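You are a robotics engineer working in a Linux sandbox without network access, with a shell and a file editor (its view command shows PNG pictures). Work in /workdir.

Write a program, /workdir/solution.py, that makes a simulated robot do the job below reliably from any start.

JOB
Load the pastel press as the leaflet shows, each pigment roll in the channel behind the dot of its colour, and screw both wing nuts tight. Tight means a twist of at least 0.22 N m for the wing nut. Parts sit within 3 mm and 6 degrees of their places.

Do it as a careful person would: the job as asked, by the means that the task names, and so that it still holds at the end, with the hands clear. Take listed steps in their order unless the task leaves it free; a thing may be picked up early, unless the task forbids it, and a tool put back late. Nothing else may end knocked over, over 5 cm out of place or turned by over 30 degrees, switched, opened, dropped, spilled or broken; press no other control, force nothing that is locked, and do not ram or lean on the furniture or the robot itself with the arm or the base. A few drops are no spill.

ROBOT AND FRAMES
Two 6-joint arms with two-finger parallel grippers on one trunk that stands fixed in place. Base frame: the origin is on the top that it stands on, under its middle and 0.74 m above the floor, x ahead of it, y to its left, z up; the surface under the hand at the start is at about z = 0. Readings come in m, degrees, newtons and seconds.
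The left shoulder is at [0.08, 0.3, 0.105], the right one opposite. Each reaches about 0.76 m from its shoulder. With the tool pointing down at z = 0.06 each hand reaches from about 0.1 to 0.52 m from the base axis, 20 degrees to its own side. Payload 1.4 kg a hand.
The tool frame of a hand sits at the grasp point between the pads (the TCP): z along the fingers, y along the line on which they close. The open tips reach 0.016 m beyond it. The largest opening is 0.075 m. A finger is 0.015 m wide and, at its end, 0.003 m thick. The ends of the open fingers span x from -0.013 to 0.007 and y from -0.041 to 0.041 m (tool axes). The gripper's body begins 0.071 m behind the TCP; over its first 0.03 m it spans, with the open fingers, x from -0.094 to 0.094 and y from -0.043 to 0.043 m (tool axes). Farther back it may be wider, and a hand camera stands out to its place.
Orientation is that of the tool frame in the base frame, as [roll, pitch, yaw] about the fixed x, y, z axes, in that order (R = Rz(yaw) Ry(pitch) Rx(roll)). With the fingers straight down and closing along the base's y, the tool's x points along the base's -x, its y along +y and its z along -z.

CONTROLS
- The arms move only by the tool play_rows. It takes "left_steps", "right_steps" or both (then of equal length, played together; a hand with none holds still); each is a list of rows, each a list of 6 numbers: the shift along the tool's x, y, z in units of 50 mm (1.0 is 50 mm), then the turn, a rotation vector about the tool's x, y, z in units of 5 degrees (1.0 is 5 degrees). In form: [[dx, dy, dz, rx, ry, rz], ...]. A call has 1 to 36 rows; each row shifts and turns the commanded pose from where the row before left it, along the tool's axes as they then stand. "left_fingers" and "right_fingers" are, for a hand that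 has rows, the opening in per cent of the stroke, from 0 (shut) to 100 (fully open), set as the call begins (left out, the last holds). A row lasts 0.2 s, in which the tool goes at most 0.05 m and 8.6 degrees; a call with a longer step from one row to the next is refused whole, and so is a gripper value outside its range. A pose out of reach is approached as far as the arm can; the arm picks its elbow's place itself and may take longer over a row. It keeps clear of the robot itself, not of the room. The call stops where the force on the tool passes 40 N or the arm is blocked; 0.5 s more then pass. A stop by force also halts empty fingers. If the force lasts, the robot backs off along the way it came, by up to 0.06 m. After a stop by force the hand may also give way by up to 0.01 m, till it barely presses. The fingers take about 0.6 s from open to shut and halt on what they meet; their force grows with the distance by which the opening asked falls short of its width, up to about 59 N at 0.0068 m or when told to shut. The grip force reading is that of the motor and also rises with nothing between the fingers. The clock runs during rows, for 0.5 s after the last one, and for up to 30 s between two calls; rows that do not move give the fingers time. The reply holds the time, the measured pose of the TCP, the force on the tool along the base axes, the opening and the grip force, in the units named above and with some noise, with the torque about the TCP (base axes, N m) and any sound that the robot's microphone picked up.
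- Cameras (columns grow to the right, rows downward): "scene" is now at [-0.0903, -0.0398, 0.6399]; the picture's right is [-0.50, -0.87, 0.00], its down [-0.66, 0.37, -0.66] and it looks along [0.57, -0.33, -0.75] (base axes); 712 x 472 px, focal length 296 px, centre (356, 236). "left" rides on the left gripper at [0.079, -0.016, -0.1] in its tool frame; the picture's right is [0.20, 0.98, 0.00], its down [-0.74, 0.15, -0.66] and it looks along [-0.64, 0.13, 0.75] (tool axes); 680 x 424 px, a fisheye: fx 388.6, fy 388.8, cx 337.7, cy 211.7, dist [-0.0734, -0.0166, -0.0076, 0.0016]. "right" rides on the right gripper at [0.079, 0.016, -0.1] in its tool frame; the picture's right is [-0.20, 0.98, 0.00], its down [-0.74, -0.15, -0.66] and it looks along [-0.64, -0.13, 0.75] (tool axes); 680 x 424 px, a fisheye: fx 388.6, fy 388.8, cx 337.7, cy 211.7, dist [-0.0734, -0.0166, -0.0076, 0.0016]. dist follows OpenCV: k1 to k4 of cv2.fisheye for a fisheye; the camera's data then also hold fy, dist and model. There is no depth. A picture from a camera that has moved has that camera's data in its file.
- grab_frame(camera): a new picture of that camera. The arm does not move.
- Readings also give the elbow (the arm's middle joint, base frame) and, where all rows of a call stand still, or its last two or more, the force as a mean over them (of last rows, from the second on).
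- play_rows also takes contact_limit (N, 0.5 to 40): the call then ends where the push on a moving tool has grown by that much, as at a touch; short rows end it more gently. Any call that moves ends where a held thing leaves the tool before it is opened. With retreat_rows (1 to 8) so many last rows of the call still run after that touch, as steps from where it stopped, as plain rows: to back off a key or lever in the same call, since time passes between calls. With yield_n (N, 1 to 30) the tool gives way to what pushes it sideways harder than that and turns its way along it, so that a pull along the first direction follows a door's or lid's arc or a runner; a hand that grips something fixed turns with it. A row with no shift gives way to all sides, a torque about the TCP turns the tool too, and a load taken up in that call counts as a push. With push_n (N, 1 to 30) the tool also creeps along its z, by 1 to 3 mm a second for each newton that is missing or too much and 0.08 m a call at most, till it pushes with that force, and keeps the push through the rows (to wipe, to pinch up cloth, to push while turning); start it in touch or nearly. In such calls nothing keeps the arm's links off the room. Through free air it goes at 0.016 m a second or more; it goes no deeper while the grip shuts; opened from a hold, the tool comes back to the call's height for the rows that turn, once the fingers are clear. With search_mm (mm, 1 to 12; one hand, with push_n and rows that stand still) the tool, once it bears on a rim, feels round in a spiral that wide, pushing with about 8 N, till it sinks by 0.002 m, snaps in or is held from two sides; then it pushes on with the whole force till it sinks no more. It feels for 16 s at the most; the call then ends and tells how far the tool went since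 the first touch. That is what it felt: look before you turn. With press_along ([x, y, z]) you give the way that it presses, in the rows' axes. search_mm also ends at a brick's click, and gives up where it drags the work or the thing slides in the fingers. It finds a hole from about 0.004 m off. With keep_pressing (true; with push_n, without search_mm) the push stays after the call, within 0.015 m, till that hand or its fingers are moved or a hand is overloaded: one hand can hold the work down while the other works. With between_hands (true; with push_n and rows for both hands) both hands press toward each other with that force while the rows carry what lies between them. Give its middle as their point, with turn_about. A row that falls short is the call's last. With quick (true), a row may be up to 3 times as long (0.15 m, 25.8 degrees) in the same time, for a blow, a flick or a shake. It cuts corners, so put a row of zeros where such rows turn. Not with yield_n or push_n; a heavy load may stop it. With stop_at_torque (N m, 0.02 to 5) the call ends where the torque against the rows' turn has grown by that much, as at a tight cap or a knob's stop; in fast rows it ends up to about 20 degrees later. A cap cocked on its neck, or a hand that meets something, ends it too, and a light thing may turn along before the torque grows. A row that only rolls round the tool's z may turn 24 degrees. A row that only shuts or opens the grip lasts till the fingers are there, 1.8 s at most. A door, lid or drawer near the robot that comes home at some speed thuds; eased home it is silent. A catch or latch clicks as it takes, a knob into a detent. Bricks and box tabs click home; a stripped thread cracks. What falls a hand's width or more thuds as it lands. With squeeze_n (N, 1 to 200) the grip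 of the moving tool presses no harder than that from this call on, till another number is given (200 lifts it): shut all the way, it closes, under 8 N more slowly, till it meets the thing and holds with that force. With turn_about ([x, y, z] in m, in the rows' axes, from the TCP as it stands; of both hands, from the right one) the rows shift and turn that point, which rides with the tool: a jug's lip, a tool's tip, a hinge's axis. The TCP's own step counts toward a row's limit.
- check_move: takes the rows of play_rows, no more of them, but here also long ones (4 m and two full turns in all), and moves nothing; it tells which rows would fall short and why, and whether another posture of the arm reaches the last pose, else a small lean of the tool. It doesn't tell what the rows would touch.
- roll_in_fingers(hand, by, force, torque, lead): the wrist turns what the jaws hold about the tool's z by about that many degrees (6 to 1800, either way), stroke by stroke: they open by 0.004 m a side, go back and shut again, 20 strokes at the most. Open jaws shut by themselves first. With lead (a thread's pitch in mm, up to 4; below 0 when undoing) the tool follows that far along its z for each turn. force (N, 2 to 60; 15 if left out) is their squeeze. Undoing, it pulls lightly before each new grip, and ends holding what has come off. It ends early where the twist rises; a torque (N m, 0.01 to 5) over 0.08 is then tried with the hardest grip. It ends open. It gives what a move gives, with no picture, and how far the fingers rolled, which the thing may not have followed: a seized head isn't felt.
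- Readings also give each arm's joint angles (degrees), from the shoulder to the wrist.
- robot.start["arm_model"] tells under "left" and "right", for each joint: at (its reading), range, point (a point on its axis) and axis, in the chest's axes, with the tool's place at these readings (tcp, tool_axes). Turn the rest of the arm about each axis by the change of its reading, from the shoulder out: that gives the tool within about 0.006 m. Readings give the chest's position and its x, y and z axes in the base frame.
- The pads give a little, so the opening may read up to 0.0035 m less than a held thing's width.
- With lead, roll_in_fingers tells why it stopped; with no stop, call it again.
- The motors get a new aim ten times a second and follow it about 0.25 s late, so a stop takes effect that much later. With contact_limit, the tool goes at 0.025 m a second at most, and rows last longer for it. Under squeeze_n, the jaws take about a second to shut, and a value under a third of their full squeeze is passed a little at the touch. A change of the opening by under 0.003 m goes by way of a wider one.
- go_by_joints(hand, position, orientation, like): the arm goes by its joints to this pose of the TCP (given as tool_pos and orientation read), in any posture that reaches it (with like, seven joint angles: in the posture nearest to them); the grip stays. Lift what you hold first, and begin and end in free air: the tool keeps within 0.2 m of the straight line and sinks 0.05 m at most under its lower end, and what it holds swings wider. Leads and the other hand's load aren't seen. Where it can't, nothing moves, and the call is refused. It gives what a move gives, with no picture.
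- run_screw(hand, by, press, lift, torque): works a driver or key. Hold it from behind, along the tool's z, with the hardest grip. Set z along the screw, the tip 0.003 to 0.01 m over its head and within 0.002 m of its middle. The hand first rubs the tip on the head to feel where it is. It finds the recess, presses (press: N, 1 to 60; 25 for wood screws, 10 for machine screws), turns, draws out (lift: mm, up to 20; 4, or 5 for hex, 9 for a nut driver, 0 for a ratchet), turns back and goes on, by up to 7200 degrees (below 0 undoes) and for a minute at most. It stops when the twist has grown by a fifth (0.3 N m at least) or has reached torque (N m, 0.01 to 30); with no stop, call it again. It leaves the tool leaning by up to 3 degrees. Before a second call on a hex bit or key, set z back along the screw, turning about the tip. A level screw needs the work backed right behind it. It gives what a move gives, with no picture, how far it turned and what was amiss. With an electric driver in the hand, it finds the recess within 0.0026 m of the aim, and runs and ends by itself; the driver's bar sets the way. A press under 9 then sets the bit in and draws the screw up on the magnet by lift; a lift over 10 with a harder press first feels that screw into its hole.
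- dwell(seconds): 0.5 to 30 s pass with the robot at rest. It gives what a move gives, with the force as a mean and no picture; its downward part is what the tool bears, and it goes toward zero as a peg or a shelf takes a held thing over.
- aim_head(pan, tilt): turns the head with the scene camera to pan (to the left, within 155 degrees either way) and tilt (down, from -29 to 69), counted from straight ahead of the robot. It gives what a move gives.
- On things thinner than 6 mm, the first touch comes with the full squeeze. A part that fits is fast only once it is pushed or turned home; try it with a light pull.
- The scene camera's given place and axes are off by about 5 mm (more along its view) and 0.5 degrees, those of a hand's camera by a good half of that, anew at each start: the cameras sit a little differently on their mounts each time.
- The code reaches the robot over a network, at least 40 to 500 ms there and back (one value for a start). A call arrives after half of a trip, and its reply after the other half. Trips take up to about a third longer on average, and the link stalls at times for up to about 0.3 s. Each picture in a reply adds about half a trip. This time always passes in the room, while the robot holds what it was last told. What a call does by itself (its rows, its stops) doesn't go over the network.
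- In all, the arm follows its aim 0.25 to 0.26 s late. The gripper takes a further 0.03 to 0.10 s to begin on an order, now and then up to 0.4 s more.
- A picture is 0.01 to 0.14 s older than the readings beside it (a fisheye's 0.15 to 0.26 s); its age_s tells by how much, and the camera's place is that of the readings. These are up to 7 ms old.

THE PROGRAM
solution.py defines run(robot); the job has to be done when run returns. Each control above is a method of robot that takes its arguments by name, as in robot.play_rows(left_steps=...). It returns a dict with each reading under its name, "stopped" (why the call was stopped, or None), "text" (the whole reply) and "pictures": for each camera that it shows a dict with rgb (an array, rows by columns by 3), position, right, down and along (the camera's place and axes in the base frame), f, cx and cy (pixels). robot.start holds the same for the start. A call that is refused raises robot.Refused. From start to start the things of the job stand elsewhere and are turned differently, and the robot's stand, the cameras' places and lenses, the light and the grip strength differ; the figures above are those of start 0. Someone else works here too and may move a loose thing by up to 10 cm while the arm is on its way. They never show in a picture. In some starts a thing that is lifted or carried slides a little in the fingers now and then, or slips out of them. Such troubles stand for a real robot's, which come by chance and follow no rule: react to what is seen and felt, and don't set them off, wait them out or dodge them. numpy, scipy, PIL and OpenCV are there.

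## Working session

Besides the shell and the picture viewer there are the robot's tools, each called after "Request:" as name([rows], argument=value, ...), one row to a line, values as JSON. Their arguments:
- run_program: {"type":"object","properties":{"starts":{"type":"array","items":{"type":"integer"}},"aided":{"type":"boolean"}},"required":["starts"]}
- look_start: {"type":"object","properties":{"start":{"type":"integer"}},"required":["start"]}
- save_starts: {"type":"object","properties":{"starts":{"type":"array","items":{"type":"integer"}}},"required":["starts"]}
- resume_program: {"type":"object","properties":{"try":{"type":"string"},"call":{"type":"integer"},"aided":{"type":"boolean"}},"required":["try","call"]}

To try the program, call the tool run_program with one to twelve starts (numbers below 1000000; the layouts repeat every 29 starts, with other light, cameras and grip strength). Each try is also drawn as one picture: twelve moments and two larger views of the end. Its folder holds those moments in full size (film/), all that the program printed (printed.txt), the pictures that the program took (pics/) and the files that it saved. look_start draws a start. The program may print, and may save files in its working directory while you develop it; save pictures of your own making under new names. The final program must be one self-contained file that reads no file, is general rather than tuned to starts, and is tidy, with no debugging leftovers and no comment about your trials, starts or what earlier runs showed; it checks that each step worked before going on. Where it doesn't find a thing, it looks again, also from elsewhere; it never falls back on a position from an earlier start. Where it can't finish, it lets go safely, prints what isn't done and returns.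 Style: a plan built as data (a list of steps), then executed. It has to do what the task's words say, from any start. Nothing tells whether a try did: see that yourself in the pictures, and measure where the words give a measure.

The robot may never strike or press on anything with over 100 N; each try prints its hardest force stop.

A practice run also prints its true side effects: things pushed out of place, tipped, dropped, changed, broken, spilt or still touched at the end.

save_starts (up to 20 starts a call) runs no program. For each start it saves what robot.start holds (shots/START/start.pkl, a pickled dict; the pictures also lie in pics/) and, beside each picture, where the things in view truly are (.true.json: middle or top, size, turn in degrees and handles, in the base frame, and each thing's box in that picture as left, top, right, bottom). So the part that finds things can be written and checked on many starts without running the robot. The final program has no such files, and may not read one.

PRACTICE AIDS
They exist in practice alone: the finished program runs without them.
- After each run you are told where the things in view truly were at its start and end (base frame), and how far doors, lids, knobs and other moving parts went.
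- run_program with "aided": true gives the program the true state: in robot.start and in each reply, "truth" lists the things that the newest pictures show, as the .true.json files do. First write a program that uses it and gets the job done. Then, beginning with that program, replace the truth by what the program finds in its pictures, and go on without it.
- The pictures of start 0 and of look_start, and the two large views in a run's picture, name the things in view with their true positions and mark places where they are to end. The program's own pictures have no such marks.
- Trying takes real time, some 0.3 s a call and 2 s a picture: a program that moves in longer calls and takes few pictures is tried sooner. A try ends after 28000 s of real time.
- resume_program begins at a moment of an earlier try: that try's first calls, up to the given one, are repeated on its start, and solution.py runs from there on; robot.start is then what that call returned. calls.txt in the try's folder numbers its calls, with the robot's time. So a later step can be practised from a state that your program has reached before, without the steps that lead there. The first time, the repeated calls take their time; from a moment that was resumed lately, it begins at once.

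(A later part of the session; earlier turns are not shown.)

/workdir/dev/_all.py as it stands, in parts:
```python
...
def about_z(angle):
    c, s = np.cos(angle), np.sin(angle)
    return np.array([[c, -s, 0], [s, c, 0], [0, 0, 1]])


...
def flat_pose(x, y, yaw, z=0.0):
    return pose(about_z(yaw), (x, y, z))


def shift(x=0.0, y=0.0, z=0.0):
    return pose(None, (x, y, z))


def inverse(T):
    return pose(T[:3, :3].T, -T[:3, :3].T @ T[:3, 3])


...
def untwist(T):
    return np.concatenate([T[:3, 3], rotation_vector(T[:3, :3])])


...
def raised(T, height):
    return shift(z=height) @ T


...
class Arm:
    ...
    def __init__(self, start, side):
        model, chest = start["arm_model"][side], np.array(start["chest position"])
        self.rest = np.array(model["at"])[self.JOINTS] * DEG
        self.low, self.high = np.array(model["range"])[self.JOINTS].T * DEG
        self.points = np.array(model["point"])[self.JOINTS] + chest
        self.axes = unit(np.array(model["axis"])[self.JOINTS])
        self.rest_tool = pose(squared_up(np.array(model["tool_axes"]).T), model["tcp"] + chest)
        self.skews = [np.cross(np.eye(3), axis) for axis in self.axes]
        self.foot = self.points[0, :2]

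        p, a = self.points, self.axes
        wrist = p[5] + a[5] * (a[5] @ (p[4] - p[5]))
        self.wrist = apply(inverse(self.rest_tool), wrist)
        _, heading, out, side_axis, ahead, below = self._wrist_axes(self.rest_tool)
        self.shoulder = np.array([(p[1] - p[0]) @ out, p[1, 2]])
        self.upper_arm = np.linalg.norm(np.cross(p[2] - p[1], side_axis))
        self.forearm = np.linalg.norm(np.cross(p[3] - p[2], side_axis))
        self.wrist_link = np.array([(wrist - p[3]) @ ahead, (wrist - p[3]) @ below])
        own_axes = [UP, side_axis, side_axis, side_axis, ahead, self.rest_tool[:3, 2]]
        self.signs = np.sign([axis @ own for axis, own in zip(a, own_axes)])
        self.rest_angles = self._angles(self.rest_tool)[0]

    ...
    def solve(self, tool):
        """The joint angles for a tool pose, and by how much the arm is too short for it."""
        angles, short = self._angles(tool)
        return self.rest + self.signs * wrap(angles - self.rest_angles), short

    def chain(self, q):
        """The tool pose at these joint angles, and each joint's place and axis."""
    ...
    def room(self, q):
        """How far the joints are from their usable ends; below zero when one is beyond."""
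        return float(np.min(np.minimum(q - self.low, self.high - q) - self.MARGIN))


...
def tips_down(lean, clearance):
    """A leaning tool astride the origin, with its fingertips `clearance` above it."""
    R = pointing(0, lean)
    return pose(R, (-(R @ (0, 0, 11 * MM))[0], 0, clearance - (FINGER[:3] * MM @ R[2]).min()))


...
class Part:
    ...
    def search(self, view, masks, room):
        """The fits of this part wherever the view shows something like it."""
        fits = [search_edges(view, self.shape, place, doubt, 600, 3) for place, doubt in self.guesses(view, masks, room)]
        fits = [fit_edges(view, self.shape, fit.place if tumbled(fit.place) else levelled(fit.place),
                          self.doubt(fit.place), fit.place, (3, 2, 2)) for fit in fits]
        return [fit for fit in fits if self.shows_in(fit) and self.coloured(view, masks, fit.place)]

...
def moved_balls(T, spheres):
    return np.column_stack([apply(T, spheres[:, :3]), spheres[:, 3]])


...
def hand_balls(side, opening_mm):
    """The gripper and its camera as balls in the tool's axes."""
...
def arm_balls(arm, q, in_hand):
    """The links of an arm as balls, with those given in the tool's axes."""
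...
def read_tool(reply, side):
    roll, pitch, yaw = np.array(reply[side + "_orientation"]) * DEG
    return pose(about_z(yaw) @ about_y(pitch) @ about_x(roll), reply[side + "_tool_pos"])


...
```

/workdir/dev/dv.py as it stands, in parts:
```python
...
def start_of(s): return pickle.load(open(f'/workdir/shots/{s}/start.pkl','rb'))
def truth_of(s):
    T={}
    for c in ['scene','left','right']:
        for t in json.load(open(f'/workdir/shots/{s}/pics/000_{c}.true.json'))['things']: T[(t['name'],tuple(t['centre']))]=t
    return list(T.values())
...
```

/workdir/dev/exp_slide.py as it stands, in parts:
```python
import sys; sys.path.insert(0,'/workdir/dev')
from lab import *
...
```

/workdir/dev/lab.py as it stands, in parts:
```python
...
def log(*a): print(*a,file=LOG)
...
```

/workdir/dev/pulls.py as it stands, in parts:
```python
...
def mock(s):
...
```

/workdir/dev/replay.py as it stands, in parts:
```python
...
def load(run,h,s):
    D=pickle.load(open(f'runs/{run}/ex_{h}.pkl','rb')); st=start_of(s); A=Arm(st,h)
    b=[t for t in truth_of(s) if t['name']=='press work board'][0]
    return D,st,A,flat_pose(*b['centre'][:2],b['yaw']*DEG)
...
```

```bash
cd /workdir; sed -n 290,345p runs/035_start228/log.txt | cut -c1-200; python - <<'E'
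import sys; sys.path.insert(0,'dev')
from pulls import *
for s in range(29):
    job=mock(s); f=job.hand.arm.foot
    T=truth_of(s)
    print(s,job.hand.side,[ (t['name'][:4],np.round(t['centre'][:2],3).tolist(),round(t['yaw']),round(np.linalg.norm(np.array(t['centre'][:2])-f),3)) for t in T if t['name'] not in('leaflet',) and np.linalg.norm(np.array(t['centre'][:2])-f)<0.24])
E
```

```text
334    swept left=57.534 twist=0. T=-0.14 opening=15.6
335    turn left=48.534 twist=0.711 T=0.9 opening=15.9
335 stroke lean=45. wings=21. turned=46.466 twist=0.711
337   fix share 0.85 n 125 by=[-0.3  0.2 -0.8 -0.2  0.1 -0.1]
337 on stud share 0.94 n 44 now=[ 0.4 -0.2 -0.  -0.   0.2  6. ] z=61.991 yaw=161.273
CHECKPOINT s12 337
STEP 12 screw the near wing nut tight cpu 53
339   fix share 0.74 n 77 by=[-0.2 -1.5 -0.8 -0.1 -0.   0.2]
339 track second wing nut share 0.94 n 64 by=[ 2.3  0.8  1.3  0.3 -0.3  0.4] true=[-0.9  1.7  0.7]
339 nut plan merit=11.609 lean=30. span=170.
341   fix share 0.70 n 88 by=[-1.4 -0.5  2.4  0.2  0.2  0.2]
341 track second wing nut share 0.94 n 64 by=[-1.  -0.1 -0.1  0.1  0.4  0.7] true=[-0.1  1.3  0.8]
343   fix share 0.67 n 81 by=[ 1.6 -1.9 -4.6 -0.4 -0.4  0. ]
343 track second wing nut share 0.94 n 63 by=[ 0.6  0.4  0.5  0.1  0.1 -0.4] true=[-0.9  1.3  0.3]
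348 at second wing nut miss=[ 10.   -0.8 -50.   -3.2  -3.6   6.5]
349 TROUBLE why=screw the near wing nut tight: the fingers did not close on the second wing nut @ fit_nut>start_nut>pick
352   fix share 0.83 n 30 by=[-0.4  1.3  1.5  0.2  0.1 -0. ]
352 track second wing nut share 0.84 n 65 by=[ 1.  -0.3 -0.7 -0.1 -0.1 -0.4] true=[-1.5  2.1  1. ]
352 nut plan merit=11.615 lean=30. span=170.
354   fix share 0.70 n 81 by=[ 0.3 -2.3 -2.4 -0.3 -0.2  0.2]
354 track second wing nut share 0.96 n 64 by=[-1.   0.   1.1  0.2 -0.   0.7] true=[-0.6  1.6 -0.1]
356   fix share 0.78 n 55 by=[ 0.7  0.4 -1.7 -0.  -0.1 -0.1]
356 track second wing nut share 0.95 n 64 by=[ 0.4 -0.4 -0.7 -0.  -0.  -0.3] true=[-0.7  2.1  0.6]
361 at second wing nut miss=[ 22.5  -3.  -50.1  -2.3  -4.1  10.5]
362 TROUBLE why=screw the near wing nut tight: the fingers did not close on the second wing nut @ fit_nut>start_nut>pick
365   fix share 0.00 n 0 by=[0. 0. 0. 0. 0. 0.]
365 track second wing nut share 0.93 n 64 by=[ 0.8 -0.1 -0.5 -0.2 -0.  -0.6] true=[-1.3  2.5  1.1]
365 nut plan merit=11.615 lean=30. span=170.
367   fix share 0.71 n 43 by=[ 0.4 -1.9 -2.4 -0.3 -0.1  0.1]
367 track second wing nut share 0.94 n 64 by=[-0.7  0.2  1.   0.1  0.   0.5] true=[-0.9  1.9  0.1]
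369   fix share 0.81 n 42 by=[-0.8  1.   2.   0.2  0.2  0. ]
369 track second wing nut share 0.55 n 62 by=[ 0.6  0.  -0.2 -0.1  0.   0.5] true=[-1.4  2.2  0.3]
369 TROUBLE why=screw the near wing nut tight: the second wing nut is not where it was seen @ fit_nut>start_nut>pick>close_in
372   fix share 0.00 n 0 by=[0. 0. 0. 0. 0. 0.]
372 track second wing nut share 0.91 n 65 by=[ 0.8  0.1 -1.1 -0.2 -0.1 -0.5] true=[-1.6  2.2  1.2]
372 nut plan merit=11.62 lean=30. span=170.
374   fix share 0.83 n 138 by=[ 0.3  2.2  0.8  0.2  0.  -0.2]
374 track second wing nut share 0.90 n 59 by=[-1.4  0.8  0.4  0.  -0.  -0.1] true=[-0.8  0.7  0.7]
376   fix share 0.82 n 139 by=[ 0.1  0.2  0.2  0.  -0.  -0. ]
376 track second wing nut share 0.89 n 59 by=[ 0.1 -0.  -0.  -0.  -0.  -0.1] true=[-0.9  0.8  0.8]
381 at second wing nut miss=[ 48.3 -30.2 -98.7 -19.7 -21.7  36.4]
382 TROUBLE why=screw the near wing nut tight: the fingers did not close on the second wing nut @ fit_nut>start_nut>pick
385   fix share 0.85 n 107 by=[ 0.6 -0.1 -0.7 -0.  -0.1 -0. ]
385 track second wing nut share 0.93 n 65 by=[ 0.5 -0.1 -1.1 -0.1  0.3 -0.2] true=[-1.3  1.2  1.9]
385 nut plan merit=11.633 lean=30. span=170.
387   fix share 0.77 n 196 by=[ 0.   0.5 -0.1 -0.   0.  -0.1]
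387 track second wing nut share 0.96 n 36 by=[-0.9  0.3  1.1  0.1  0.1  0.1] true=[-0.7  0.5  0.8]
389   fix share 0.76 n 209 by=[-0.3 -0.4 -0.2 -0.1  0.  -0. ]
389 track second wing nut share 0.96 n 41 by=[-0.   0.1  0.2 -0.   0.  -0. ] true=[-0.7  0.4  0.6]
394 at second wing nut miss=[ 40.  -16.8 -90.3 -14.4 -23.5  34.9]
395 TROUBLE why=screw the near wing nut tight: the fingers did not close on the second wing nut @ fit_nut>start_nut>pick
0 right []
1 right []
2 right []
3 right [('blue', [0.242, -0.168], 135, np.float64(0.225)), ('yell', [0.203, -0.129], 135, np.float64(0.223)), ('red ', [0.281, -0.207], 135, np.float64(0.24))]
4 right []
5 right []
6 right [('blue', [0.242, -0.168], 135, np.float64(0.225)), ('yell', [0.203, -0.129], 135, np.float64(0.223)), ('red ', [0.281, -0.207], 135, np.float64(0.24))]
7 right []
8 right []
9 left [('wing', [0.245, 0.167], 180, np.float64(0.228))]
10 right [('blue', [0.242, -0.168], 135, np.float64(0.225)), ('yell', [0.203, -0.129], 135, np.float64(0.223)), ('red ', [0.281, -0.207], 135, np.float64(0.24))]
11 left [('wing', [0.245, 0.167], 180, np.float64(0.228))]
12 right [('blue', [0.242, -0.168], 135, np.float64(0.225)), ('yell', [0.203, -0.129], 135, np.float64(0.223)), ('red ', [0.251, -0.194], 148, np.float64(0.218))]
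13 right []
14 right []
15 right []
16 left [('wing', [0.22, 0.152], 15, np.float64(0.218)), ('wing', [0.139, 0.148], -82, np.float64(0.171))]
17 right []
18 right []
19 left [('wing', [0.23, 0.167], 180, np.float64(0.216)), ('wing', [0.145, 0.167], 180, np.float64(0.158))]
20 right [('blue', [0.242, -0.168], 135, np.float64(0.225)), ('yell', [0.203, -0.129], 135, np.float64(0.223)), ('red ', [0.281, -0.207], 135, np.float64(0.24))]
21 right []
22 right []
23 right []
24 left [('wing', [0.232, 0.177], 113, np.float64(0.212))]
25 left [('wing', [0.23, 0.167], -180, np.float64(0.216)), ('wing', [0.144, 0.184], 148, np.float64(0.143))]
26 right [('blue', [0.242, -0.168], 135, np.float64(0.225)), ('yell', [0.203, -0.129], 135, np.float64(0.223)), ('red ', [0.281, -0.207], 135, np.float64(0.24))]
27 right []
28 left [('wing', [0.23, 0.167], -180, np.float64(0.216)), ('wing', [0.134, 0.184], 153, np.float64(0.138))]
```

View /workdir/runs/035_start228/film.png

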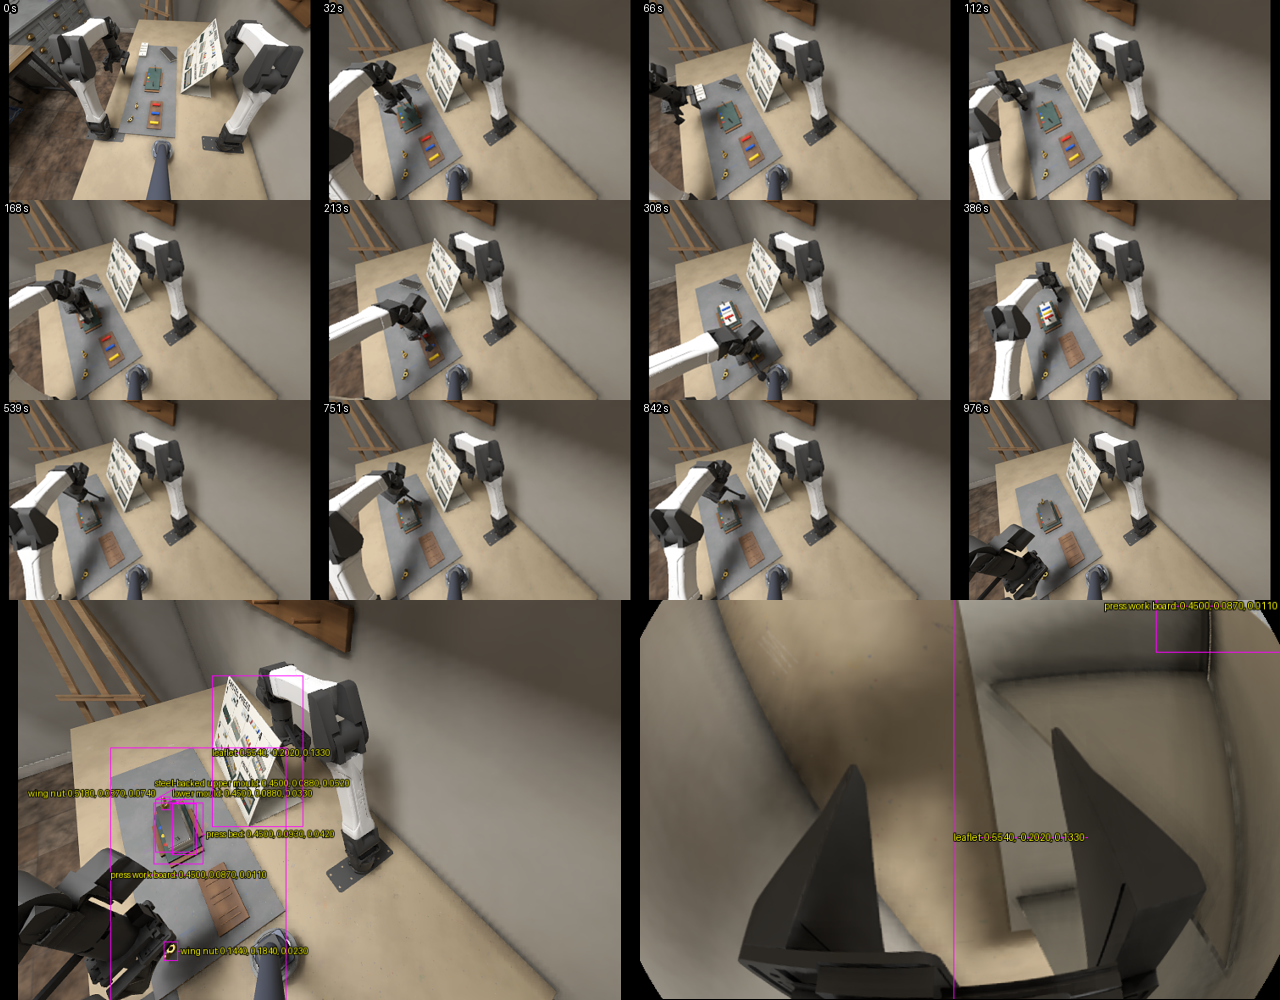

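```bash
cd /workdir; cat > solution.py <<'E'
import sys; sys.path.insert(0,'/workdir/dev')
from lab import *
@guarded
def run(robot):
    side='left'; arm=Arm(robot.start,side); cur=read_tool(robot.start,side); out=[]
    log(arm.foot, robot.start['arm_model'][side])
    def rows(poses):
        a=cur; R=[]
        for p in poses:
            s=untwist(inverse(a)@p); a=p; R.append([float(x) for x in np.r_[s[:3]/.05,s[3:]/(5*DEG)]])
        return R
    k=0
    for b in (-60,0):
      for d in (.10,.12,.14,.16,.18,.20,.23):
        for lean in (-15,0,10,20,30,45):
          for h in ((0,-45,45,-90,90) if b==-60 else (0,)):
            p=np.r_[arm.foot+d*np.array([np.cos(b*DEG),np.sin(b*DEG)]),0.011]
            T=flat_pose(*p[:2],(b+h)*DEG,p[2])@tips_down(lean*DEG,2*MM)
            q,short=arm.solve(T)
            if short>0 or arm.room(q)<-3*DEG: continue
            far=shift(*about_z(b*DEG)@(.3-d,0,.1))@T
            r=robot.check_move(left_steps=rows([far,raised(T,.1),T])); k+=1
            if k<3: log(r)
            out.append((b,d,lean,h,T,q,r['text']))
            log(b,d,lean,h,np.round(q/DEG),r['text'][:260].replace('\n',' | '))
    pickle.dump(out,open('chk.pkl','wb'))
E
```

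```text
(no output)
```

Request:
run_program(starts=[228])

```text
start 228: the program ran to its end; ended at 27 s after 232 calls; force stops 0; side effects: none; picture: runs/043_start228/film.png
truly, at the start (base frame, m): lower mould middle [0.753, 0.208, 0.019], turned -179.0 degrees; steel-backed upper mould middle [0.708, 0.008, 0.02], turned 35.0 degrees; blue pigment roll middle [0.19, 0.052, 0.026], turned 180.0 degrees; yellow pigment roll middle [0.135, 0.052, 0.026], turned 180.0 degrees; red pigment roll middle [0.245, 0.052, 0.026], turned 180.0 degrees; wing nut middle [0.23, 0.167, 0.023], turned -180.0 degrees; wing nut middle [0.144, 0.184, 0.023], turned 148.0 degrees; leaflet middle [0.554, -0.202, 0.133], turned 176.0 degrees; press bed middle [0.45, 0.093, 0.042], turned -180.0 degrees; press work board middle [0.45, 0.087, 0.011], turned -180.0 degrees
truly, at the end (base frame, m): lower mould middle [0.753, 0.208, 0.019], turned -179.0 degrees; steel-backed upper mould middle [0.708, 0.008, 0.02], turned 35.0 degrees; blue pigment roll middle [0.19, 0.052, 0.026], turned 180.0 degrees; yellow pigment roll middle [0.135, 0.052, 0.026], turned 180.0 degrees; red pigment roll middle [0.245, 0.052, 0.026], turned 180.0 degrees; wing nut middle [0.23, 0.167, 0.023], turned -180.0 degrees; wing nut middle [0.144, 0.184, 0.023], turned 148.0 degrees; leaflet middle [0.554, -0.202, 0.133], turned 176.0 degrees; press bed middle [0.45, 0.093, 0.042], turned -180.0 degrees; press work board middle [0.45, 0.087, 0.011], turned -180.0 degrees
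```

```bash
cd /workdir; head -c 2500 runs/043_start228/log.txt; echo; python - <<'E'
import pickle,re,numpy as np
o=pickle.load(open('runs/043_start228/chk.pkl','rb'))
import collections
print(collections.Counter(re.sub(r'[-\d.]+','#',x[-1])[:200] for x in o).most_common(12))
E
```

```text
[0.06 0.3 ] {'at': [0.48, 25.2, 0.0, 74.32, 81.86, 89.49, 0.64], 'range': [[-148.0, 173.0], [-88.0, 118.0], [0.0, 0.0], [2.0, 175.0], [-88.0, 88.0], [2.0, 178.0], [-118.0, 118.0]], 'point': [[0.06, 0.3, -0.0409], [0.08, 0.2998, 0.0], [0.08, 0.2998, 0.0], [0.1924, 0.2989, 0.2389], [0.444, 0.2967, 0.2575], [0.4817, 0.2964, 0.1826], [0.4413, 0.2965, 0.1483]], 'axis': [[0.0, 0.0, -1.0], [0.0084, 1.0, 0.0], [0.0, 0.0, 0.0], [0.0084, 1.0, 0.0], [0.0084, 1.0, 0.0], [0.9997, -0.0084, -0.0241], [0.0242, 0.0087, 0.9997]], 'slides': [False, False, False, False, False, False, False], 'tcp': [0.3942, 0.2952, 0.0184], 'tool_axes': [[-0.9997, -0.0028, 0.0242], [-0.003, 1.0, -0.0086], [-0.0242, -0.0087, -0.9997]]}
{'stopped': None, 'text': 'left hand would fall short: row 1, 2, 3 (row 1: joint 4 at its end (1 is at the shoulder); short by 0.079 m and 16.0 degrees; no clear posture reaches the last pose from here)', 'left hand would fall short': 'row 1, 2, 3 (row 1: joint 4 at its end (1 is at the shoulder); short by 0.079 m and 16.0 degrees; no clear posture reaches the last pose from here)', 'pictures': {}}
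-60 0.1 -15 0 [ 60.  -8. 139.  63.  90.  -0.] left hand would fall short: row 1, 2, 3 (row 1: joint 4 at its end (1 is at the shoulder); short by 0.079 m and 16.0 degrees; no clear posture reaches the last pose from here)
{'stopped': None, 'text': 'left hand would fall short: row 1, 2, 3 (row 1: joint 4 at its end (1 is at the shoulder); short by 0.025 m and 8.0 degrees; no clear posture reaches the last pose from here)', 'left hand would fall short': 'row 1, 2, 3 (row 1: joint 4 at its end (1 is at the shoulder); short by 0.025 m and 8.0 degrees; no clear posture reaches the last pose from here)', 'pictures': {}}
-60 0.1 -15 -45 [ 81. -12. 142.  63.  96. -23.] left hand would fall short: row 1, 2, 3 (row 1: joint 4 at its end (1 is at the shoulder); short by 0.025 m and 8.0 degrees; no clear posture reaches the last pose from here)
-60 0.1 -15 45 [ 39. -12. 142.  63.  84.  23.] left hand would fall short: row 1 (row 1: joint 4 at its end (1 is at the shoulder); short by 0.022 m and 2.0 degrees; another posture of the arm reaches the last pose)
-60 0.1 -15 -90 [101. -24. 150.  64. 101. -48.] left hand would fall short: row 2, 3 (row 2: joint 4 at its end (1 is at the shoulder); short by 0.011 m and 0.0 degrees; no clear posture reaches the last pose from here)
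-60 0.1 -15 90 [ 19. -24. 150.  64.  79.  48.] left hand would fall short: row 2, 3 (row 2: joint 4 at its en
[('every row is in reach', 99), ("left hand would fall short: row # (row #: the arm would meet the robot's body; short by # m and # degrees; no clear posture reaches the last pose from here; it does with the tool turned by [#, #, #] d", 43), ("left hand would fall short: row # (row #: the arm would meet the robot's body; short by # m and # degrees; no clear posture reaches the last pose from here)", 26), ('left hand would fall short: row #, # (row #: joint # at its end (# is at the shoulder); short by # m and # degrees; no clear posture reaches the last pose from here)', 16), ('left hand would fall short: row # (row #: joint # at its end (# is at the shoulder); short by # m and # degrees; another posture of the arm reaches the last pose)', 14), ("left hand would fall short: row #, # (row #: the arm would meet the robot's body; short by # m and # degrees; no clear posture reaches the last pose from here)", 13), ('left hand would fall short: row #, # (row #: joint # at its end (# is at the shoulder); short by # m and # degrees; another posture of the arm reaches the last pose)', 10), ("left hand would fall short: row #, # (row #: the arm would meet the robot's body; short by # m and # degrees; no clear posture reaches the last pose from here; it does with the tool turned by [#, #, #", 4), ('left hand would fall short: row #, #, # (row #: joint # at its end (# is at the shoulder); short by # m and # degrees; no clear posture reaches the last pose from here; it does with the tool turned by', 3), ('left hand would fall short: row #, #, # (row #: joint # at its end (# is at the shoulder); short by # m and # degrees; no clear posture reaches the last pose from here)', 2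), ('left hand would fall short: row #, # (row #: joint # at its end (# is at the shoulder); short by # m and # degrees; no clear posture reaches the last pose from here; it does with the tool turned by [#', 1), ("left hand would fall short: row #, # (row #: the arm would meet the robot's body; short by # m and # degrees; another posture of the arm reaches the last pose)", 1)]
```

```bash
cd /workdir; python - <<'E'
import sys; sys.path.insert(0,'dev')
from pulls import *
o=pickle.load(open('runs/043_start228/chk.pkl','rb'))
tab={}
for b,d,lean,h,T,q,t in o:
    if 'every row' in t: c='ok'
    else:
        rows=re.search(r'row ([\d, ]+) \(',t).group(1)
        if '3' not in rows: c='ok*'
        elif 'body' in t: c='B'+str(round(1000*float(re.search(r'short by ([\d.]+) m',t).group(1))))+("'" if rows!='3' else '')
        else: c='J'
    tab[b,h,lean,d]=c
for b,h in ((0,0),(-60,0),(-60,-45),(-60,45),(-60,-90),(-60,90)):
    print('bearing',b,'h',h)
    for lean in (-15,0,10,20,30,45): print(f'  {lean:4d}',*[f'{tab.get((b,h,lean,d),"-"):>6s}' for d in (.10,.12,.14,.16,.18,.20,.23)])
E
```

```text
bearing 0 h 0
   -15      J      J    ok*    ok*    ok*    ok*    ok*
     0    B79    B57    B40     B7     ok     ok     ok
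    10    B91    B76    B65    B50    B14     ok     ok
    20    B8'    B93    B86    B76    B57    B25     ok
    30   B61'   B39'   B18'    B99    B86    B67     ok
    45      -      -   B75'   B54'   B35'   B15'     ok
bearing -60 h 0
   -15      J      J    ok*    ok*    ok*    ok*    ok*
     0    B77    B56    B37     B4     ok     ok     ok
    10    B90    B75    B64    B49    B12     ok     ok
    20    B6'    B91    B85    B76    B55    B25     ok
    30   B58'   B38'   B17'    B99    B86    B66     ok
    45      -      -   B75'   B55'   B35'   B16'    B28
bearing -60 h -45
   -15      J      J    ok*    ok*    ok*    ok*    ok*
     0    B79    B46    B28     ok     ok     ok     ok
    10    B86    B46    B32     ok     ok     ok     ok
    20    B86    B49    B35     ok     ok     ok     ok
    30    B81    B59    B34     ok     ok     ok     ok
    45      J      J    B55    B14     ok     ok     ok
bearing -60 h 45
   -15    ok*    ok*    ok*    ok*    ok*    ok*    ok*
     0    B57     ok     ok     ok     ok     ok     ok
    10    B78     ok     ok     ok     ok     ok     ok
    20    B79    B40     ok     ok     ok     ok     ok
    30    B87    B56     ok     ok     ok     ok     ok
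    45      J      J    B53     ok     ok     ok     ok
bearing -60 h -90
   -15      J    B49    B40     ok     ok     ok     ok
     0    B6'    B51    B37     ok     ok     ok     ok
    10      J    B57    B34     ok     ok     ok     ok
    20      J      J    B32     ok     ok     ok     ok
    30      -      J      J    ok*     ok     ok     ok
    45      -      -      -      -      -      -      -
bearing -60 h 90
   -15      J    B50     ok     ok     ok     ok     ok
     0    B9'    B56    B22     ok     ok     ok     ok
    10      J    B58    B29     ok     ok     ok     ok
    20      J      J    B32     ok     ok     ok     ok
    30      -      J      J    ok*     ok     ok     ok
    45      -      -      -      -      -      -      -
```

```bash
cd /workdir; python - <<'E'
import sys; sys.path.insert(0,'dev')
from pulls import *
o=pickle.load(open('runs/043_start228/chk.pkl','rb'))
arm=Arm(start_of(25),'left'); HB=hand_balls('left',75)
def segd(P,a,b):
    t=np.clip((P-a)@(b-a)/((b-a)@(b-a)),0,1); return np.linalg.norm(P-a-t[:,None]*(b-a),axis=1)
R=[]
for b,d,lean,h,T,q,t in o:
    if 'every row' in t: c='ok'
    else:
        rows=re.search(r'row ([\d, ]+) \(',t).group(1)
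        if '3' not in rows: c='ok'
        elif 'body' in t: c='B'+str(round(1000*float(re.search(r'short by ([\d.]+) m',t).group(1))))+("'" if rows!='3' else '')
        else: continue
    B=moved_balls(T,HB); tool,p,ax=arm.chain(q)
    g=segd(B[:,:3],np.r_[arm.foot,0],np.r_[arm.foot,.105])-B[:,3]; g2=segd(B[:,:3],p[1],p[2])-B[:,3]
    i=g.argmin()
    R.append((round(g.min()/MM),round(g2.min()/MM),c,b,d,lean,h,np.round(HB[i,:3]/MM).tolist(),np.round((B[i,:3]-np.r_[arm.foot,0])/MM).tolist()))
for r in sorted(R):
    if 35<r[0]<80: print(*r)
print([r[:7] for r in R if r[0]<=35 and r[2]=='ok'],[r[:7] for r in R if r[0]>=80 and r[2]!='ok'])
E
```

```text
37 23 B6' -60 0.1 0 -90 [-7.0, -50.0, -58.0] [19.0, -46.0, 87.0]
37 23 B9' -60 0.1 0 90 [-7.0, 50.0, -58.0] [30.0, -40.0, 87.0]
41 55 B15' 0 0.2 45 0 [86.0, -17.0, -108.0] [55.0, -17.0, 44.0]
41 55 B16' -60 0.2 45 0 [86.0, -17.0, -108.0] [13.0, -56.0, 44.0]
42 25 B50 0 0.16 10 0 [86.0, -17.0, -108.0] [54.0, -17.0, 121.0]
43 25 B49 -60 0.16 10 0 [86.0, -17.0, -108.0] [12.0, -56.0, 121.0]
44 25 B55 -60 0.18 20 0 [86.0, -17.0, -108.0] [14.0, -59.0, 102.0]
44 25 B57 0 0.18 20 0 [86.0, -17.0, -108.0] [58.0, -17.0, 102.0]
44 30 B79 -60 0.1 20 45 [-7.0, 50.0, -58.0] [46.0, -34.0, 87.0]
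44 30 B86 -60 0.1 20 -45 [-7.0, -50.0, -58.0] [6.0, -57.0, 87.0]
47 38 B79 -60 0.1 0 -45 [86.0, -17.0, -108.0] [56.0, 1.0, 137.0]
48 28 B37 -60 0.14 0 0 [86.0, -17.0, -108.0] [12.0, -56.0, 137.0]
48 28 B40 0 0.14 0 0 [86.0, -17.0, -108.0] [54.0, -17.0, 137.0]
49 41 B86 -60 0.1 10 -45 [86.0, -17.0, -108.0] [61.0, 19.0, 121.0]
51 38 B66 -60 0.2 30 0 [86.0, -17.0, -108.0] [18.0, -66.0, 80.0]
51 38 B67 0 0.2 30 0 [86.0, -17.0, -108.0] [66.0, -17.0, 80.0]
53 41 B56 -60 0.12 30 45 [-7.0, 50.0, -58.0] [45.0, -48.0, 83.0]
53 41 B59 -60 0.12 30 -45 [-7.0, -50.0, -58.0] [18.0, -63.0, 83.0]
55 40 B78 -60 0.1 10 45 [-7.0, 50.0, -58.0] [58.0, -37.0, 88.0]
55 49 B46 -60 0.12 10 -45 [86.0, -17.0, -108.0] [71.0, 2.0, 121.0]
57 39 B58 -60 0.12 10 90 [-7.0, 50.0, -58.0] [30.0, -63.0, 88.0]
57 40 B57 -60 0.12 10 -90 [-7.0, -50.0, -58.0] [39.0, -58.0, 88.0]
57 41 B51 -60 0.12 0 -90 [-7.0, -50.0, -58.0] [29.0, -64.0, 87.0]
57 41 B56 -60 0.12 0 90 [-7.0, 50.0, -58.0] [40.0, -57.0, 87.0]
58 47 B46 -60 0.12 0 -45 [86.0, -17.0, -108.0] [66.0, -17.0, 137.0]
60 48 B49 -60 0.12 20 -45 [86.0, -17.0, -108.0] [75.0, 18.0, 102.0]
60 53 B53 -60 0.14 45 45 [-7.0, 50.0, -58.0] [40.0, -61.0, 74.0]
60 53 B55 -60 0.14 45 -45 [-7.0, -50.0, -58.0] [32.0, -66.0, 74.0]
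61 42 B14 0 0.18 10 0 [86.0, -17.0, -108.0] [74.0, -17.0, 121.0]
61 43 B12 -60 0.18 10 0 [86.0, -17.0, -108.0] [22.0, -73.0, 121.0]
61 46 B49 -60 0.12 -15 -90 [-7.0, -50.0, -58.0] [14.0, -73.0, 83.0]
61 46 B50 -60 0.12 -15 90 [-7.0, 50.0, -58.0] [56.0, -48.0, 83.0]
63 44 B25 0 0.2 20 0 [86.0, -17.0, -108.0] [78.0, -17.0, 102.0]
63 48 B40 -60 0.12 20 45 [-7.0, 50.0, -58.0] [56.0, -51.0, 87.0]
64 44 B25 -60 0.2 20 0 [86.0, -17.0, -108.0] [24.0, -77.0, 102.0]
65 44 B7 0 0.16 0 0 [86.0, -17.0, -108.0] [74.0, -17.0, 137.0]
65 45 B4 -60 0.16 0 0 [86.0, -17.0, -108.0] [22.0, -73.0, 137.0]
67 51 B57 -60 0.1 0 45 [-7.0, 50.0, -58.0] [69.0, -40.0, 87.0]
67 57 B32 -60 0.14 10 -45 [86.0, -17.0, -108.0] [81.0, -15.0, 121.0]
68 58 B35 -60 0.14 20 -45 [86.0, -17.0, -108.0] [85.0, 0.0, 102.0]
70 74 B28 -60 0.23 45 0 [86.0, -17.0, -108.0] [28.0, -82.0, 44.0]
70 74 ok 0 0.23 45 0 [86.0, -17.0, -108.0] [85.0, -17.0, 44.0]
71 67 ok -60 0.1 -15 45 [4.0, 40.0, 14.0] [55.0, -47.0, 16.0]
72 58 B28 -60 0.14 0 -45 [86.0, -17.0, -108.0] [76.0, -34.0, 137.0]
72 59 B34 -60 0.14 30 -45 [86.0, -17.0, -108.0] [88.0, 12.0, 80.0]
72 59 ok -60 0.14 30 45 [-7.0, 50.0, -58.0] [55.0, -65.0, 83.0]
74 57 ok -60 0.12 10 45 [-7.0, 50.0, -58.0] [68.0, -54.0, 88.0]
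77 58 B32 -60 0.14 20 -90 [-23.0, -50.0, -58.0] [47.0, -77.0, 92.0]
77 58 B32 -60 0.14 20 90 [-23.0, 50.0, -58.0] [43.0, -79.0, 92.0]
77 59 B29 -60 0.14 10 90 [-7.0, 50.0, -58.0] [40.0, -81.0, 88.0]
77 59 B34 -60 0.14 10 -90 [-7.0, -50.0, -58.0] [49.0, -75.0, 88.0]
77 60 B22 -60 0.14 0 90 [-7.0, 50.0, -58.0] [50.0, -75.0, 87.0]
77 60 B37 -60 0.14 0 -90 [-7.0, -50.0, -58.0] [39.0, -81.0, 87.0]
79 66 ok -60 0.16 20 -45 [86.0, -17.0, -108.0] [95.0, -17.0, 102.0]
[] [(80, 64, 'B40', -60, 0.14, -15, -90), (80, 71, 'B14', -60, 0.16, 45, -45)]
```

```bash
cd /workdir; sed -n 166,204p runs/035_start218/log.txt | cut -c1-190; cat > solution.py <<'E'
import sys; sys.path.insert(0,'/workdir/dev')
from lab import *
@guarded
def run(robot):
    side='left'; arm=Arm(robot.start,side); cur=read_tool(robot.start,side); out=[]
    def rows(poses):
        a=cur; R=[]
        for p in poses:
            s=untwist(inverse(a)@p); a=p; R.append([float(x) for x in np.r_[s[:3]/.05,s[3:]/(5*DEG)]])
        return R
    for y in (.1,.05,0):
      for x in (.06,.09,.12,.15,.18):
        for lean in (0,25):
          for h in (0,-60,60):
            b=np.arctan2(y-.3,x-.06)
            T=flat_pose(x,y,b+h*DEG,.02)@tips_down(lean*DEG,2*MM)
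            q,short=arm.solve(T)
            if short>0 or arm.room(q)<-3*DEG: continue
            far=shift(.15,0,.03)@T
            r=robot.check_move(left_steps=rows([far,T]))
            out.append((x,y,lean,h,T,q,r['text']))
    pickle.dump(out,open('chk.pkl','wb'))
E
```

```text
194 track blue roll share 0.97 n 33 by=[ 1.   0.8 -1.4 -0.7  0.  -0.9] true=[-0.3  0.2  1.4]
194 in channel off=[[  0.7 -19.2  -1.2] [  1.3  20.8  -1.6]]
CHECKPOINT s10 194
STEP 10 set the upper mould on the studs cpu 50
196   fix share 0.88 n 90 by=[-0.7  0.5 -0.6  0.2  0.  -0. ]
196 track upper mould share 0.78 n 134 by=[0.2 1.5 1.  0.8 0.3 0.1] true=[-1.4  0.5  0.2]
196 pull plan seen=7. solved=1. hook=[-68.   0.  20.] axes=[ 0. 40.  0.] steps=4.
198   fix share 0.00 n 0 by=[0. 0. 0. 0. 0. 0.]
198 track upper mould share 0.80 n 229 by=[-0.7 -0.9  1.7  0.   0.2 -0.4] true=[-1.7  1.6 -1.6]
198 pull plan seen=7. solved=1. hook=[-68.   0.  20.] axes=[ 0. 40.  0.] steps=4.
200   fix share 0.00 n 0 by=[0. 0. 0. 0. 0. 0.]
200 track upper mould share 0.76 n 310 by=[-0.4  0.2  0.4 -0.6 -0.1  0.1] true=[-1.2  1.7 -2. ]
202   fix share 0.00 n 0 by=[0. 0. 0. 0. 0. 0.]
202 track upper mould share 0.79 n 337 by=[-0.4  0.5 -0.3  0.   0.1  0. ] true=[-0.6  1.6 -1.7]
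206 over hole miss=[ 0.1 -0.1  2.5  0.3  0.2 -0.1]
209 hooked miss=[ 4.5 -2.4 10.2 -1.3 -2.1 -0.1] F=[ 1.9 -1.1  3.5]
211 pulled way=[-21.213  21.213   0.   ] miss=[13.1 -6.  10.1 -1.9 -2.8  0.5] F=[ 0.7 -1.2  4.6]
214   fix share 0.84 n 97 by=[-1.4  0.7 -1.   0.2  0.1 -0.1]
214 track upper mould share 0.31 n 179 by=[-10.9   4.8   3.5  -0.   -4.4 -11.2] true=[ 10.  -14.9  -3.4]
214 found upper mould share 0.79 n 162 true=[-13.   19.   11.3]
216   fix share 0.81 n 97 by=[-0.3  0.1 -0.4  0.1  0.1  0. ]
216 track upper mould share 0.76 n 171 by=[ 0.8  3.9  1.2 -0.2 -0.   0.2] true=[-13.2  15.1  10. ]
216 carry plan lean=37.5 at=[-64.696   0.     23.193] askew=0. to=[ 0.575 -0.554]
216 TROUBLE why=set the upper mould on the studs: there is no clear way for the arm @ fit_mould>within_grasp>carry_closer>pick>close_in>go>route
219   fix share 0.85 n 94 by=[-1.   0.2 -0.3  0.1  0.1 -0. ]
219 track upper mould share 0.78 n 166 by=[-0.1 -0.7  0.3  0.4 -1.2  1.6] true=[-12.9  15.9   9.8]
219 TROUBLE why=set the upper mould on the studs: there is no clear way for the arm @ fit_mould>pick>close_in>go>route
222   fix share 0.89 n 89 by=[-0.5  0.3 -0.5  0.1  0.1 -0. ]
222 track upper mould share 0.78 n 166 by=[-0.1 -0.1 -0.2 -0.  -0.1  0.1] true=[-12.9  16.   10. ]
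222 TROUBLE why=set the upper mould on the studs: there is no clear way for the arm @ fit_mould>pick>close_in>go>route
225   fix share 0.86 n 91 by=[-1.   0.3 -0.2  0.1  0.1 -0. ]
225 track upper mould share 0.74 n 168 by=[ 1.3  1.5  0.8  0.2 -1.4  2. ] true=[-13.5  14.4   9.1]
225 carry plan lean=37.5 at=[-64.696   0.     23.193] askew=0. to=[ 0.575 -0.554]
225 TROUBLE why=set the upper mould on the studs: there is no clear way for the arm @ fit_mould>within_grasp>carry_closer>pick>close_in>go>route
228   fix share 0.88 n 81 by=[-0.   0.4 -0.6  0.1  0.   0.1]
228 track upper mould share 0.75 n 171 by=[ 0.5 -1.3 -0.6 -0.3  0.3 -0.4] true=[-14.4  15.5   9.6]
228 carry plan lean=37.5 at=[-64.696   0.     23.193] askew=0. to=[ 0.575 -0.554]
228 TROUBLE why=set the upper mould on the studs: there is no clear way for the arm @ fit_mould>within_grasp>carry_closer>pick>close_in>go>route
```

Request:
run_program(starts=[228], aided=true)

```text
start 228: the program ran to its end; ended at 10 s after 90 calls; force stops 0; side effects: none; picture: runs/044_start228/film.png
truly, at the start (base frame, m): lower mould middle [0.753, 0.208, 0.019], turned -179.0 degrees; steel-backed upper mould middle [0.708, 0.008, 0.02], turned 35.0 degrees; blue pigment roll middle [0.19, 0.052, 0.026], turned 180.0 degrees; yellow pigment roll middle [0.135, 0.052, 0.026], turned 180.0 degrees; red pigment roll middle [0.245, 0.052, 0.026], turned 180.0 degrees; wing nut middle [0.23, 0.167, 0.023], turned -180.0 degrees; wing nut middle [0.144, 0.184, 0.023], turned 148.0 degrees; leaflet middle [0.554, -0.202, 0.133], turned 176.0 degrees; press bed middle [0.45, 0.093, 0.042], turned -180.0 degrees; press work board middle [0.45, 0.087, 0.011], turned -180.0 degrees
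truly, at the end (base frame, m): lower mould middle [0.753, 0.208, 0.019], turned -179.0 degrees; steel-backed upper mould middle [0.708, 0.008, 0.02], turned 35.0 degrees; blue pigment roll middle [0.19, 0.052, 0.026], turned 180.0 degrees; yellow pigment roll middle [0.135, 0.052, 0.026], turned 180.0 degrees; red pigment roll middle [0.245, 0.052, 0.026], turned 180.0 degrees; wing nut middle [0.23, 0.167, 0.023], turned -180.0 degrees; wing nut middle [0.144, 0.184, 0.023], turned 148.0 degrees; leaflet middle [0.554, -0.202, 0.133], turned 176.0 degrees; press bed middle [0.45, 0.093, 0.042], turned -180.0 degrees; press work board middle [0.45, 0.087, 0.011], turned -180.0 degrees
```

```bash
cd /workdir; python - <<'E'
import sys; sys.path.insert(0,'dev')
from pulls import *
o=pickle.load(open('runs/044_start228/chk.pkl','rb'))
arm=Arm(start_of(25),'left'); HB=hand_balls('left',75)
R=[]
for x,y,lean,h,T,q,t in o:
    if 'every row' in t: c='ok'
    else:
        rows=re.search(r'row ([\d, ]+) \(',t).group(1)
        if '2' not in rows: c='ok'
        elif 'body' in t: c='B'+str(round(1000*float(re.search(r'short by ([\d.]+) m',t).group(1))))
        else: c='J'
    B=arm_balls(arm,q,HB); g=np.linalg.norm(B[:,:2],axis=1)-B[:,3]; i=g.argmin()
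    R.append((round(g.min()/MM),c,x,y,lean,h,np.round(B[i]/MM).tolist()))
for r in sorted(R):
    if r[0]<75 or r[1]!='ok': print(*r)
E
```

```text
-24 B41 0.06 0.05 0 -60 [17.0, -11.0, 204.0, 44.0]
-15 B20 0.06 0 25 60 [29.0, 5.0, 248.0, 44.0]
-13 B73 0.06 0 0 -60 [22.0, -22.0, 278.0, 44.0]
-10 B45 0.09 0 0 -60 [3.0, -0.0, 96.0, 13.0]
-6 B33 0.06 0.05 25 60 [25.0, 29.0, 215.0, 44.0]
-3 B20 0.06 0.05 25 0 [10.0, 1.0, 128.0, 13.0]
-2 B24 0.06 0.1 0 -60 [16.0, 39.0, 204.0, 44.0]
-2 B32 0.06 0.05 0 0 [10.0, -4.0, 96.0, 13.0]
-2 B38 0.06 0 25 0 [10.0, -6.0, 108.0, 13.0]
-1 B38 0.06 0 0 0 [10.0, -6.0, 96.0, 13.0]
0 B20 0.06 0 25 -60 [13.0, 7.0, 142.0, 15.0]
4 B10 0.09 0 0 60 [5.0, 20.0, 146.0, 17.0]
4 B27 0.06 0.1 0 0 [10.0, 13.0, 96.0, 13.0]
8 B17 0.15 0 25 60 [21.0, 13.0, 100.0, 17.0]
9 B40 0.12 0 25 60 [-7.0, 25.0, 100.0, 17.0]
10 B20 0.09 0.05 0 -60 [25.0, 1.0, 114.0, 15.0]
11 B25 0.06 0 0 60 [9.0, 17.0, 151.0, 8.0]
11 ok 0.09 0 25 -60 [21.0, 12.0, 128.0, 13.0]
14 B54 0.09 0 25 60 [58.0, 2.0, 248.0, 44.0]
16 B18 0.12 0 0 -60 [22.0, -19.0, 96.0, 13.0]
18 ok 0.12 0 0 60 [33.0, 12.0, 146.0, 17.0]
19 ok 0.09 0.05 25 60 [58.0, 25.0, 215.0, 44.0]
20 ok 0.09 0.1 0 -60 [55.0, 33.0, 204.0, 44.0]
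22 B7 0.12 0.05 0 -60 [22.0, 27.0, 96.0, 13.0]
26 B10 0.09 0 25 0 [39.0, 4.0, 101.0, 13.0]
27 ok 0.06 0.05 25 -60 [28.0, 31.0, 142.0, 15.0]
28 B21 0.06 0.05 0 60 [41.0, 3.0, 96.0, 13.0]
29 B9 0.09 0 0 0 [41.0, -11.0, 96.0, 13.0]
32 ok 0.09 0.05 0 0 [45.0, 6.0, 96.0, 13.0]
32 ok 0.09 0.05 25 0 [44.0, 9.0, 121.0, 13.0]
34 ok 0.18 0 25 60 [51.0, 2.0, 100.0, 17.0]
37 ok 0.12 0 25 -60 [50.0, 5.0, 128.0, 13.0]
39 B61 0.06 0.1 25 0 [10.0, 51.0, 128.0, 13.0]
39 ok 0.06 0.1 25 60 [23.0, 79.0, 214.0, 44.0]
40 ok 0.06 0.1 25 -60 [43.0, 32.0, 128.0, 13.0]
41 ok 0.09 0.1 0 0 [53.0, 7.0, 96.0, 13.0]
43 ok 0.15 0.05 25 60 [21.0, 56.0, 100.0, 17.0]
45 ok 0.15 0.05 0 -60 [56.0, 16.0, 96.0, 13.0]
46 ok 0.15 0 0 60 [63.0, 4.0, 146.0, 17.0]
48 ok 0.15 0 0 -60 [54.0, -28.0, 96.0, 13.0]
49 ok 0.12 0.05 25 60 [91.0, 22.0, 215.0, 44.0]
50 ok 0.09 0.1 25 60 [57.0, 74.0, 214.0, 44.0]
50 ok 0.12 0.05 0 60 [33.0, 58.0, 146.0, 17.0]
50 ok 0.18 0.05 25 60 [51.0, 43.0, 100.0, 17.0]
51 ok 0.09 0.05 25 -60 [20.0, 61.0, 128.0, 13.0]
52 B42 0.09 0.1 25 0 [48.0, 44.0, 128.0, 13.0]
52 ok 0.09 0.05 0 60 [4.0, 69.0, 146.0, 17.0]
54 ok 0.06 0.1 0 60 [41.0, 53.0, 96.0, 13.0]
54 ok 0.12 0 25 0 [66.0, 13.0, 94.0, 13.0]
56 ok 0.12 0.1 0 -60 [95.0, 29.0, 204.0, 44.0]
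59 ok 0.12 0.05 25 -60 [50.0, 53.0, 128.0, 13.0]
61 ok 0.12 0 0 0 [72.0, -16.0, 96.0, 13.0]
62 ok 0.15 0.05 0 60 [62.0, 49.0, 146.0, 17.0]
65 ok 0.12 0.05 0 0 [76.0, 17.0, 96.0, 13.0]
65 ok 0.12 0.05 25 0 [76.0, 19.0, 114.0, 13.0]
67 ok 0.15 0 25 -60 [80.0, -1.0, 128.0, 13.0]
70 ok 0.15 0.1 0 -60 [59.0, 59.0, 96.0, 13.0]
71 ok 0.12 0.1 25 60 [91.0, 70.0, 214.0, 44.0]
81 B17 0.12 0.1 25 0 [86.0, 38.0, 128.0, 13.0]
```

```bash
cd /workdir; for s in 218 208 207 216 222; do echo == $s; grep -E "push|STEP (5|10|11|12) " runs/035_start$s/log.txt | cut -c1-150 | head -24; done; cd dev; python pulls.py '(15,5,22,7,4,13)' ../v/a.png
```

```text
== 218
STEP 5 set the lower mould on the studs cpu 10
26 push options=[  17. -998.   17. -998.   16. -999.   15. -999.   17. -998.   17. -998.   13. -999.    7. -999.]
30 pushed share 0.65 n 35 gap=-0.02 moved=0.009
33 pushed share 0.72 n 32 gap=-0.013 moved=0.012
36 pushed share 0.71 n 33 gap=-0.008 moved=0.017
39 pushed share 0.81 n 33 gap=-0.005 moved=0.023
42 pushed share 0.87 n 31 gap=-0.001 moved=0.028
45 pushed share 0.89 n 24 gap=0.004 moved=0.033
STEP 10 set the upper mould on the studs cpu 50
== 208
STEP 5 set the lower mould on the studs cpu 10
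26 push options=[  17. -998.   17. -998.   15. -999.    6. -999.   16. -998.   12. -998.    6. -999.    0. -999.]
30 pushed share 0.89 n 60 gap=-0.028 moved=0.003
33 pushed share 0.88 n 63 gap=-0.02 moved=0.008
36 pushed share 0.90 n 66 gap=-0.013 moved=0.014
39 pushed share 0.91 n 67 gap=-0.011 moved=0.02
42 pushed share 0.99 n 63 gap=-0.009 moved=0.025
45 pushed share 0.98 n 55 gap=-0.003 moved=0.031
STEP 10 set the upper mould on the studs cpu 31
STEP 11 screw the far wing nut tight cpu 37
STEP 12 screw the near wing nut tight cpu 49
== 207
STEP 5 set the lower mould on the studs cpu 10
26 push options=[  17. -998.   17. -998.   16. -999.   16. -999.   17. -998.   17. -998.   16. -999. -999. -999.]
30 pushed share 0.79 n 73 gap=-0.02 moved=0.002
33 pushed share 0.77 n 70 gap=-0.012 moved=0.007
36 pushed share 0.83 n 68 gap=-0.003 moved=0.014
39 pushed share 0.83 n 50 gap=0.001 moved=0.019
42 pushed share 0.82 n 49 gap=0.004 moved=0.025
45 pushed share 0.86 n 40 gap=0.011 moved=0.031
STEP 10 set the upper mould on the studs cpu 30
STEP 11 screw the far wing nut tight cpu 34
STEP 12 screw the near wing nut tight cpu 46
== 216
STEP 5 set the lower mould on the studs cpu 10
40 push options=[  17. -998.   17. -998.   16. -999.   16. -999.   17. -998.   17. -998.   16. -999.   16. -999.]
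44 pushed share 0.87 n 32 gap=0.013 moved=0.011
STEP 10 set the upper mould on the studs cpu 26
133 push options=[  17. -998.   17. -998.   16. -999.   16. -999.   17. -998.   17. -998.   16. -999.   16. -999.]
137 pushed share 0.90 n 30 gap=-0.005 moved=0.019
140 pushed share 0.94 n 28 gap=0.004 moved=0.025
143 pushed share 0.96 n 31 gap=0.011 moved=0.03
STEP 11 screw the far wing nut tight cpu 39
STEP 12 screw the near wing nut tight cpu 53
== 222
STEP 5 set the lower mould on the studs cpu 11
STEP 10 set the upper mould on the studs cpu 27
149 push options=[17. 17. 17. 17. 16. 16. 16. 16. 17. 17. 17. 17. 16. 16. 16. 16.]
154 pushed share 0.96 n 148 gap=0.006 moved=0.004
157 pushed share 0.97 n 147 gap=0.006 moved=0.004
160 pushed share 0.97 n 147 gap=0.006 moved=0.004
163 pushed share 0.97 n 147 gap=0.006 moved=0.004
166 pushed share 0.97 n 147 gap=0.006 moved=0.004
169 pushed share 0.97 n 147 gap=0.006 moved=0.004
172 pushed share 0.97 n 147 gap=0.006 moved=0.004
183 push options=[17. 17. 17. 17. 16. 16. 16. 16. 17. 17. 17. 17. 16. 16. 16. 16.]
188 pushed share 0.97 n 146 gap=0.005 moved=0.003
191 pushed share 0.97 n 147 gap=0.005 moved=0.003
194 pushed share 0.97 n 147 gap=0.005 moved=0.003
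197 pushed share 0.97 n 147 gap=0.005 moved=0.003
200 pushed share 0.97 n 147 gap=0.005 moved=0.003
203 pushed share 0.97 n 147 gap=0.005 moved=0.003
206 pushed share 0.97 n 148 gap=0.005 moved=0.003
213 push options=[17. 17. 17. 17. 16. 16. 16. 16. 17. 17. 17. 17. 16. 16. 16. 16.]
218 pushed share 0.97 n 147 gap=0.006 moved=0.003
221 pushed share 0.97 n 147 gap=0.006 moved=0.003
224 pushed share 0.97 n 147 gap=0.006 moved=0.003
227 pushed share 0.97 n 147 gap=0.006 moved=0.003
230 pushed share 0.97 n 147 gap=0.006 moved=0.003
15 | L: C22(-15,60,50)sh-32 H3(0,40,0)sh-27 pinch L38 sh-32 grasp sh0 [3s] | U: H14(0,40,0)sh-38 H7(0,35,0)sh-37 grasp sh-38 [2s]
 5 | L: H3(0,50,-20)sh-16 pinch L50 sh-14 grasp sh8 [0s] | U: grasp sh-37 [0s]
22 | L: grasp sh8 [0s] | U: grasp sh-37 [0s]
 7 | L: pinch L30 sh43 grasp sh2 [0s] | U: grasp sh-26 [0s]
 4 | L: H5(0,35,0)sh-19 grasp sh-25 [0s] | U: grasp sh38 [0s]
13 | L: pinch L45 sh22 grasp sh6 [0s] | U: W2(15,60,-50)sh-27 H8(15,60,-65)sh-20 H3(0,55,0)sh-13 pinch L55 sh-18 grasp sh1 [8s]
```

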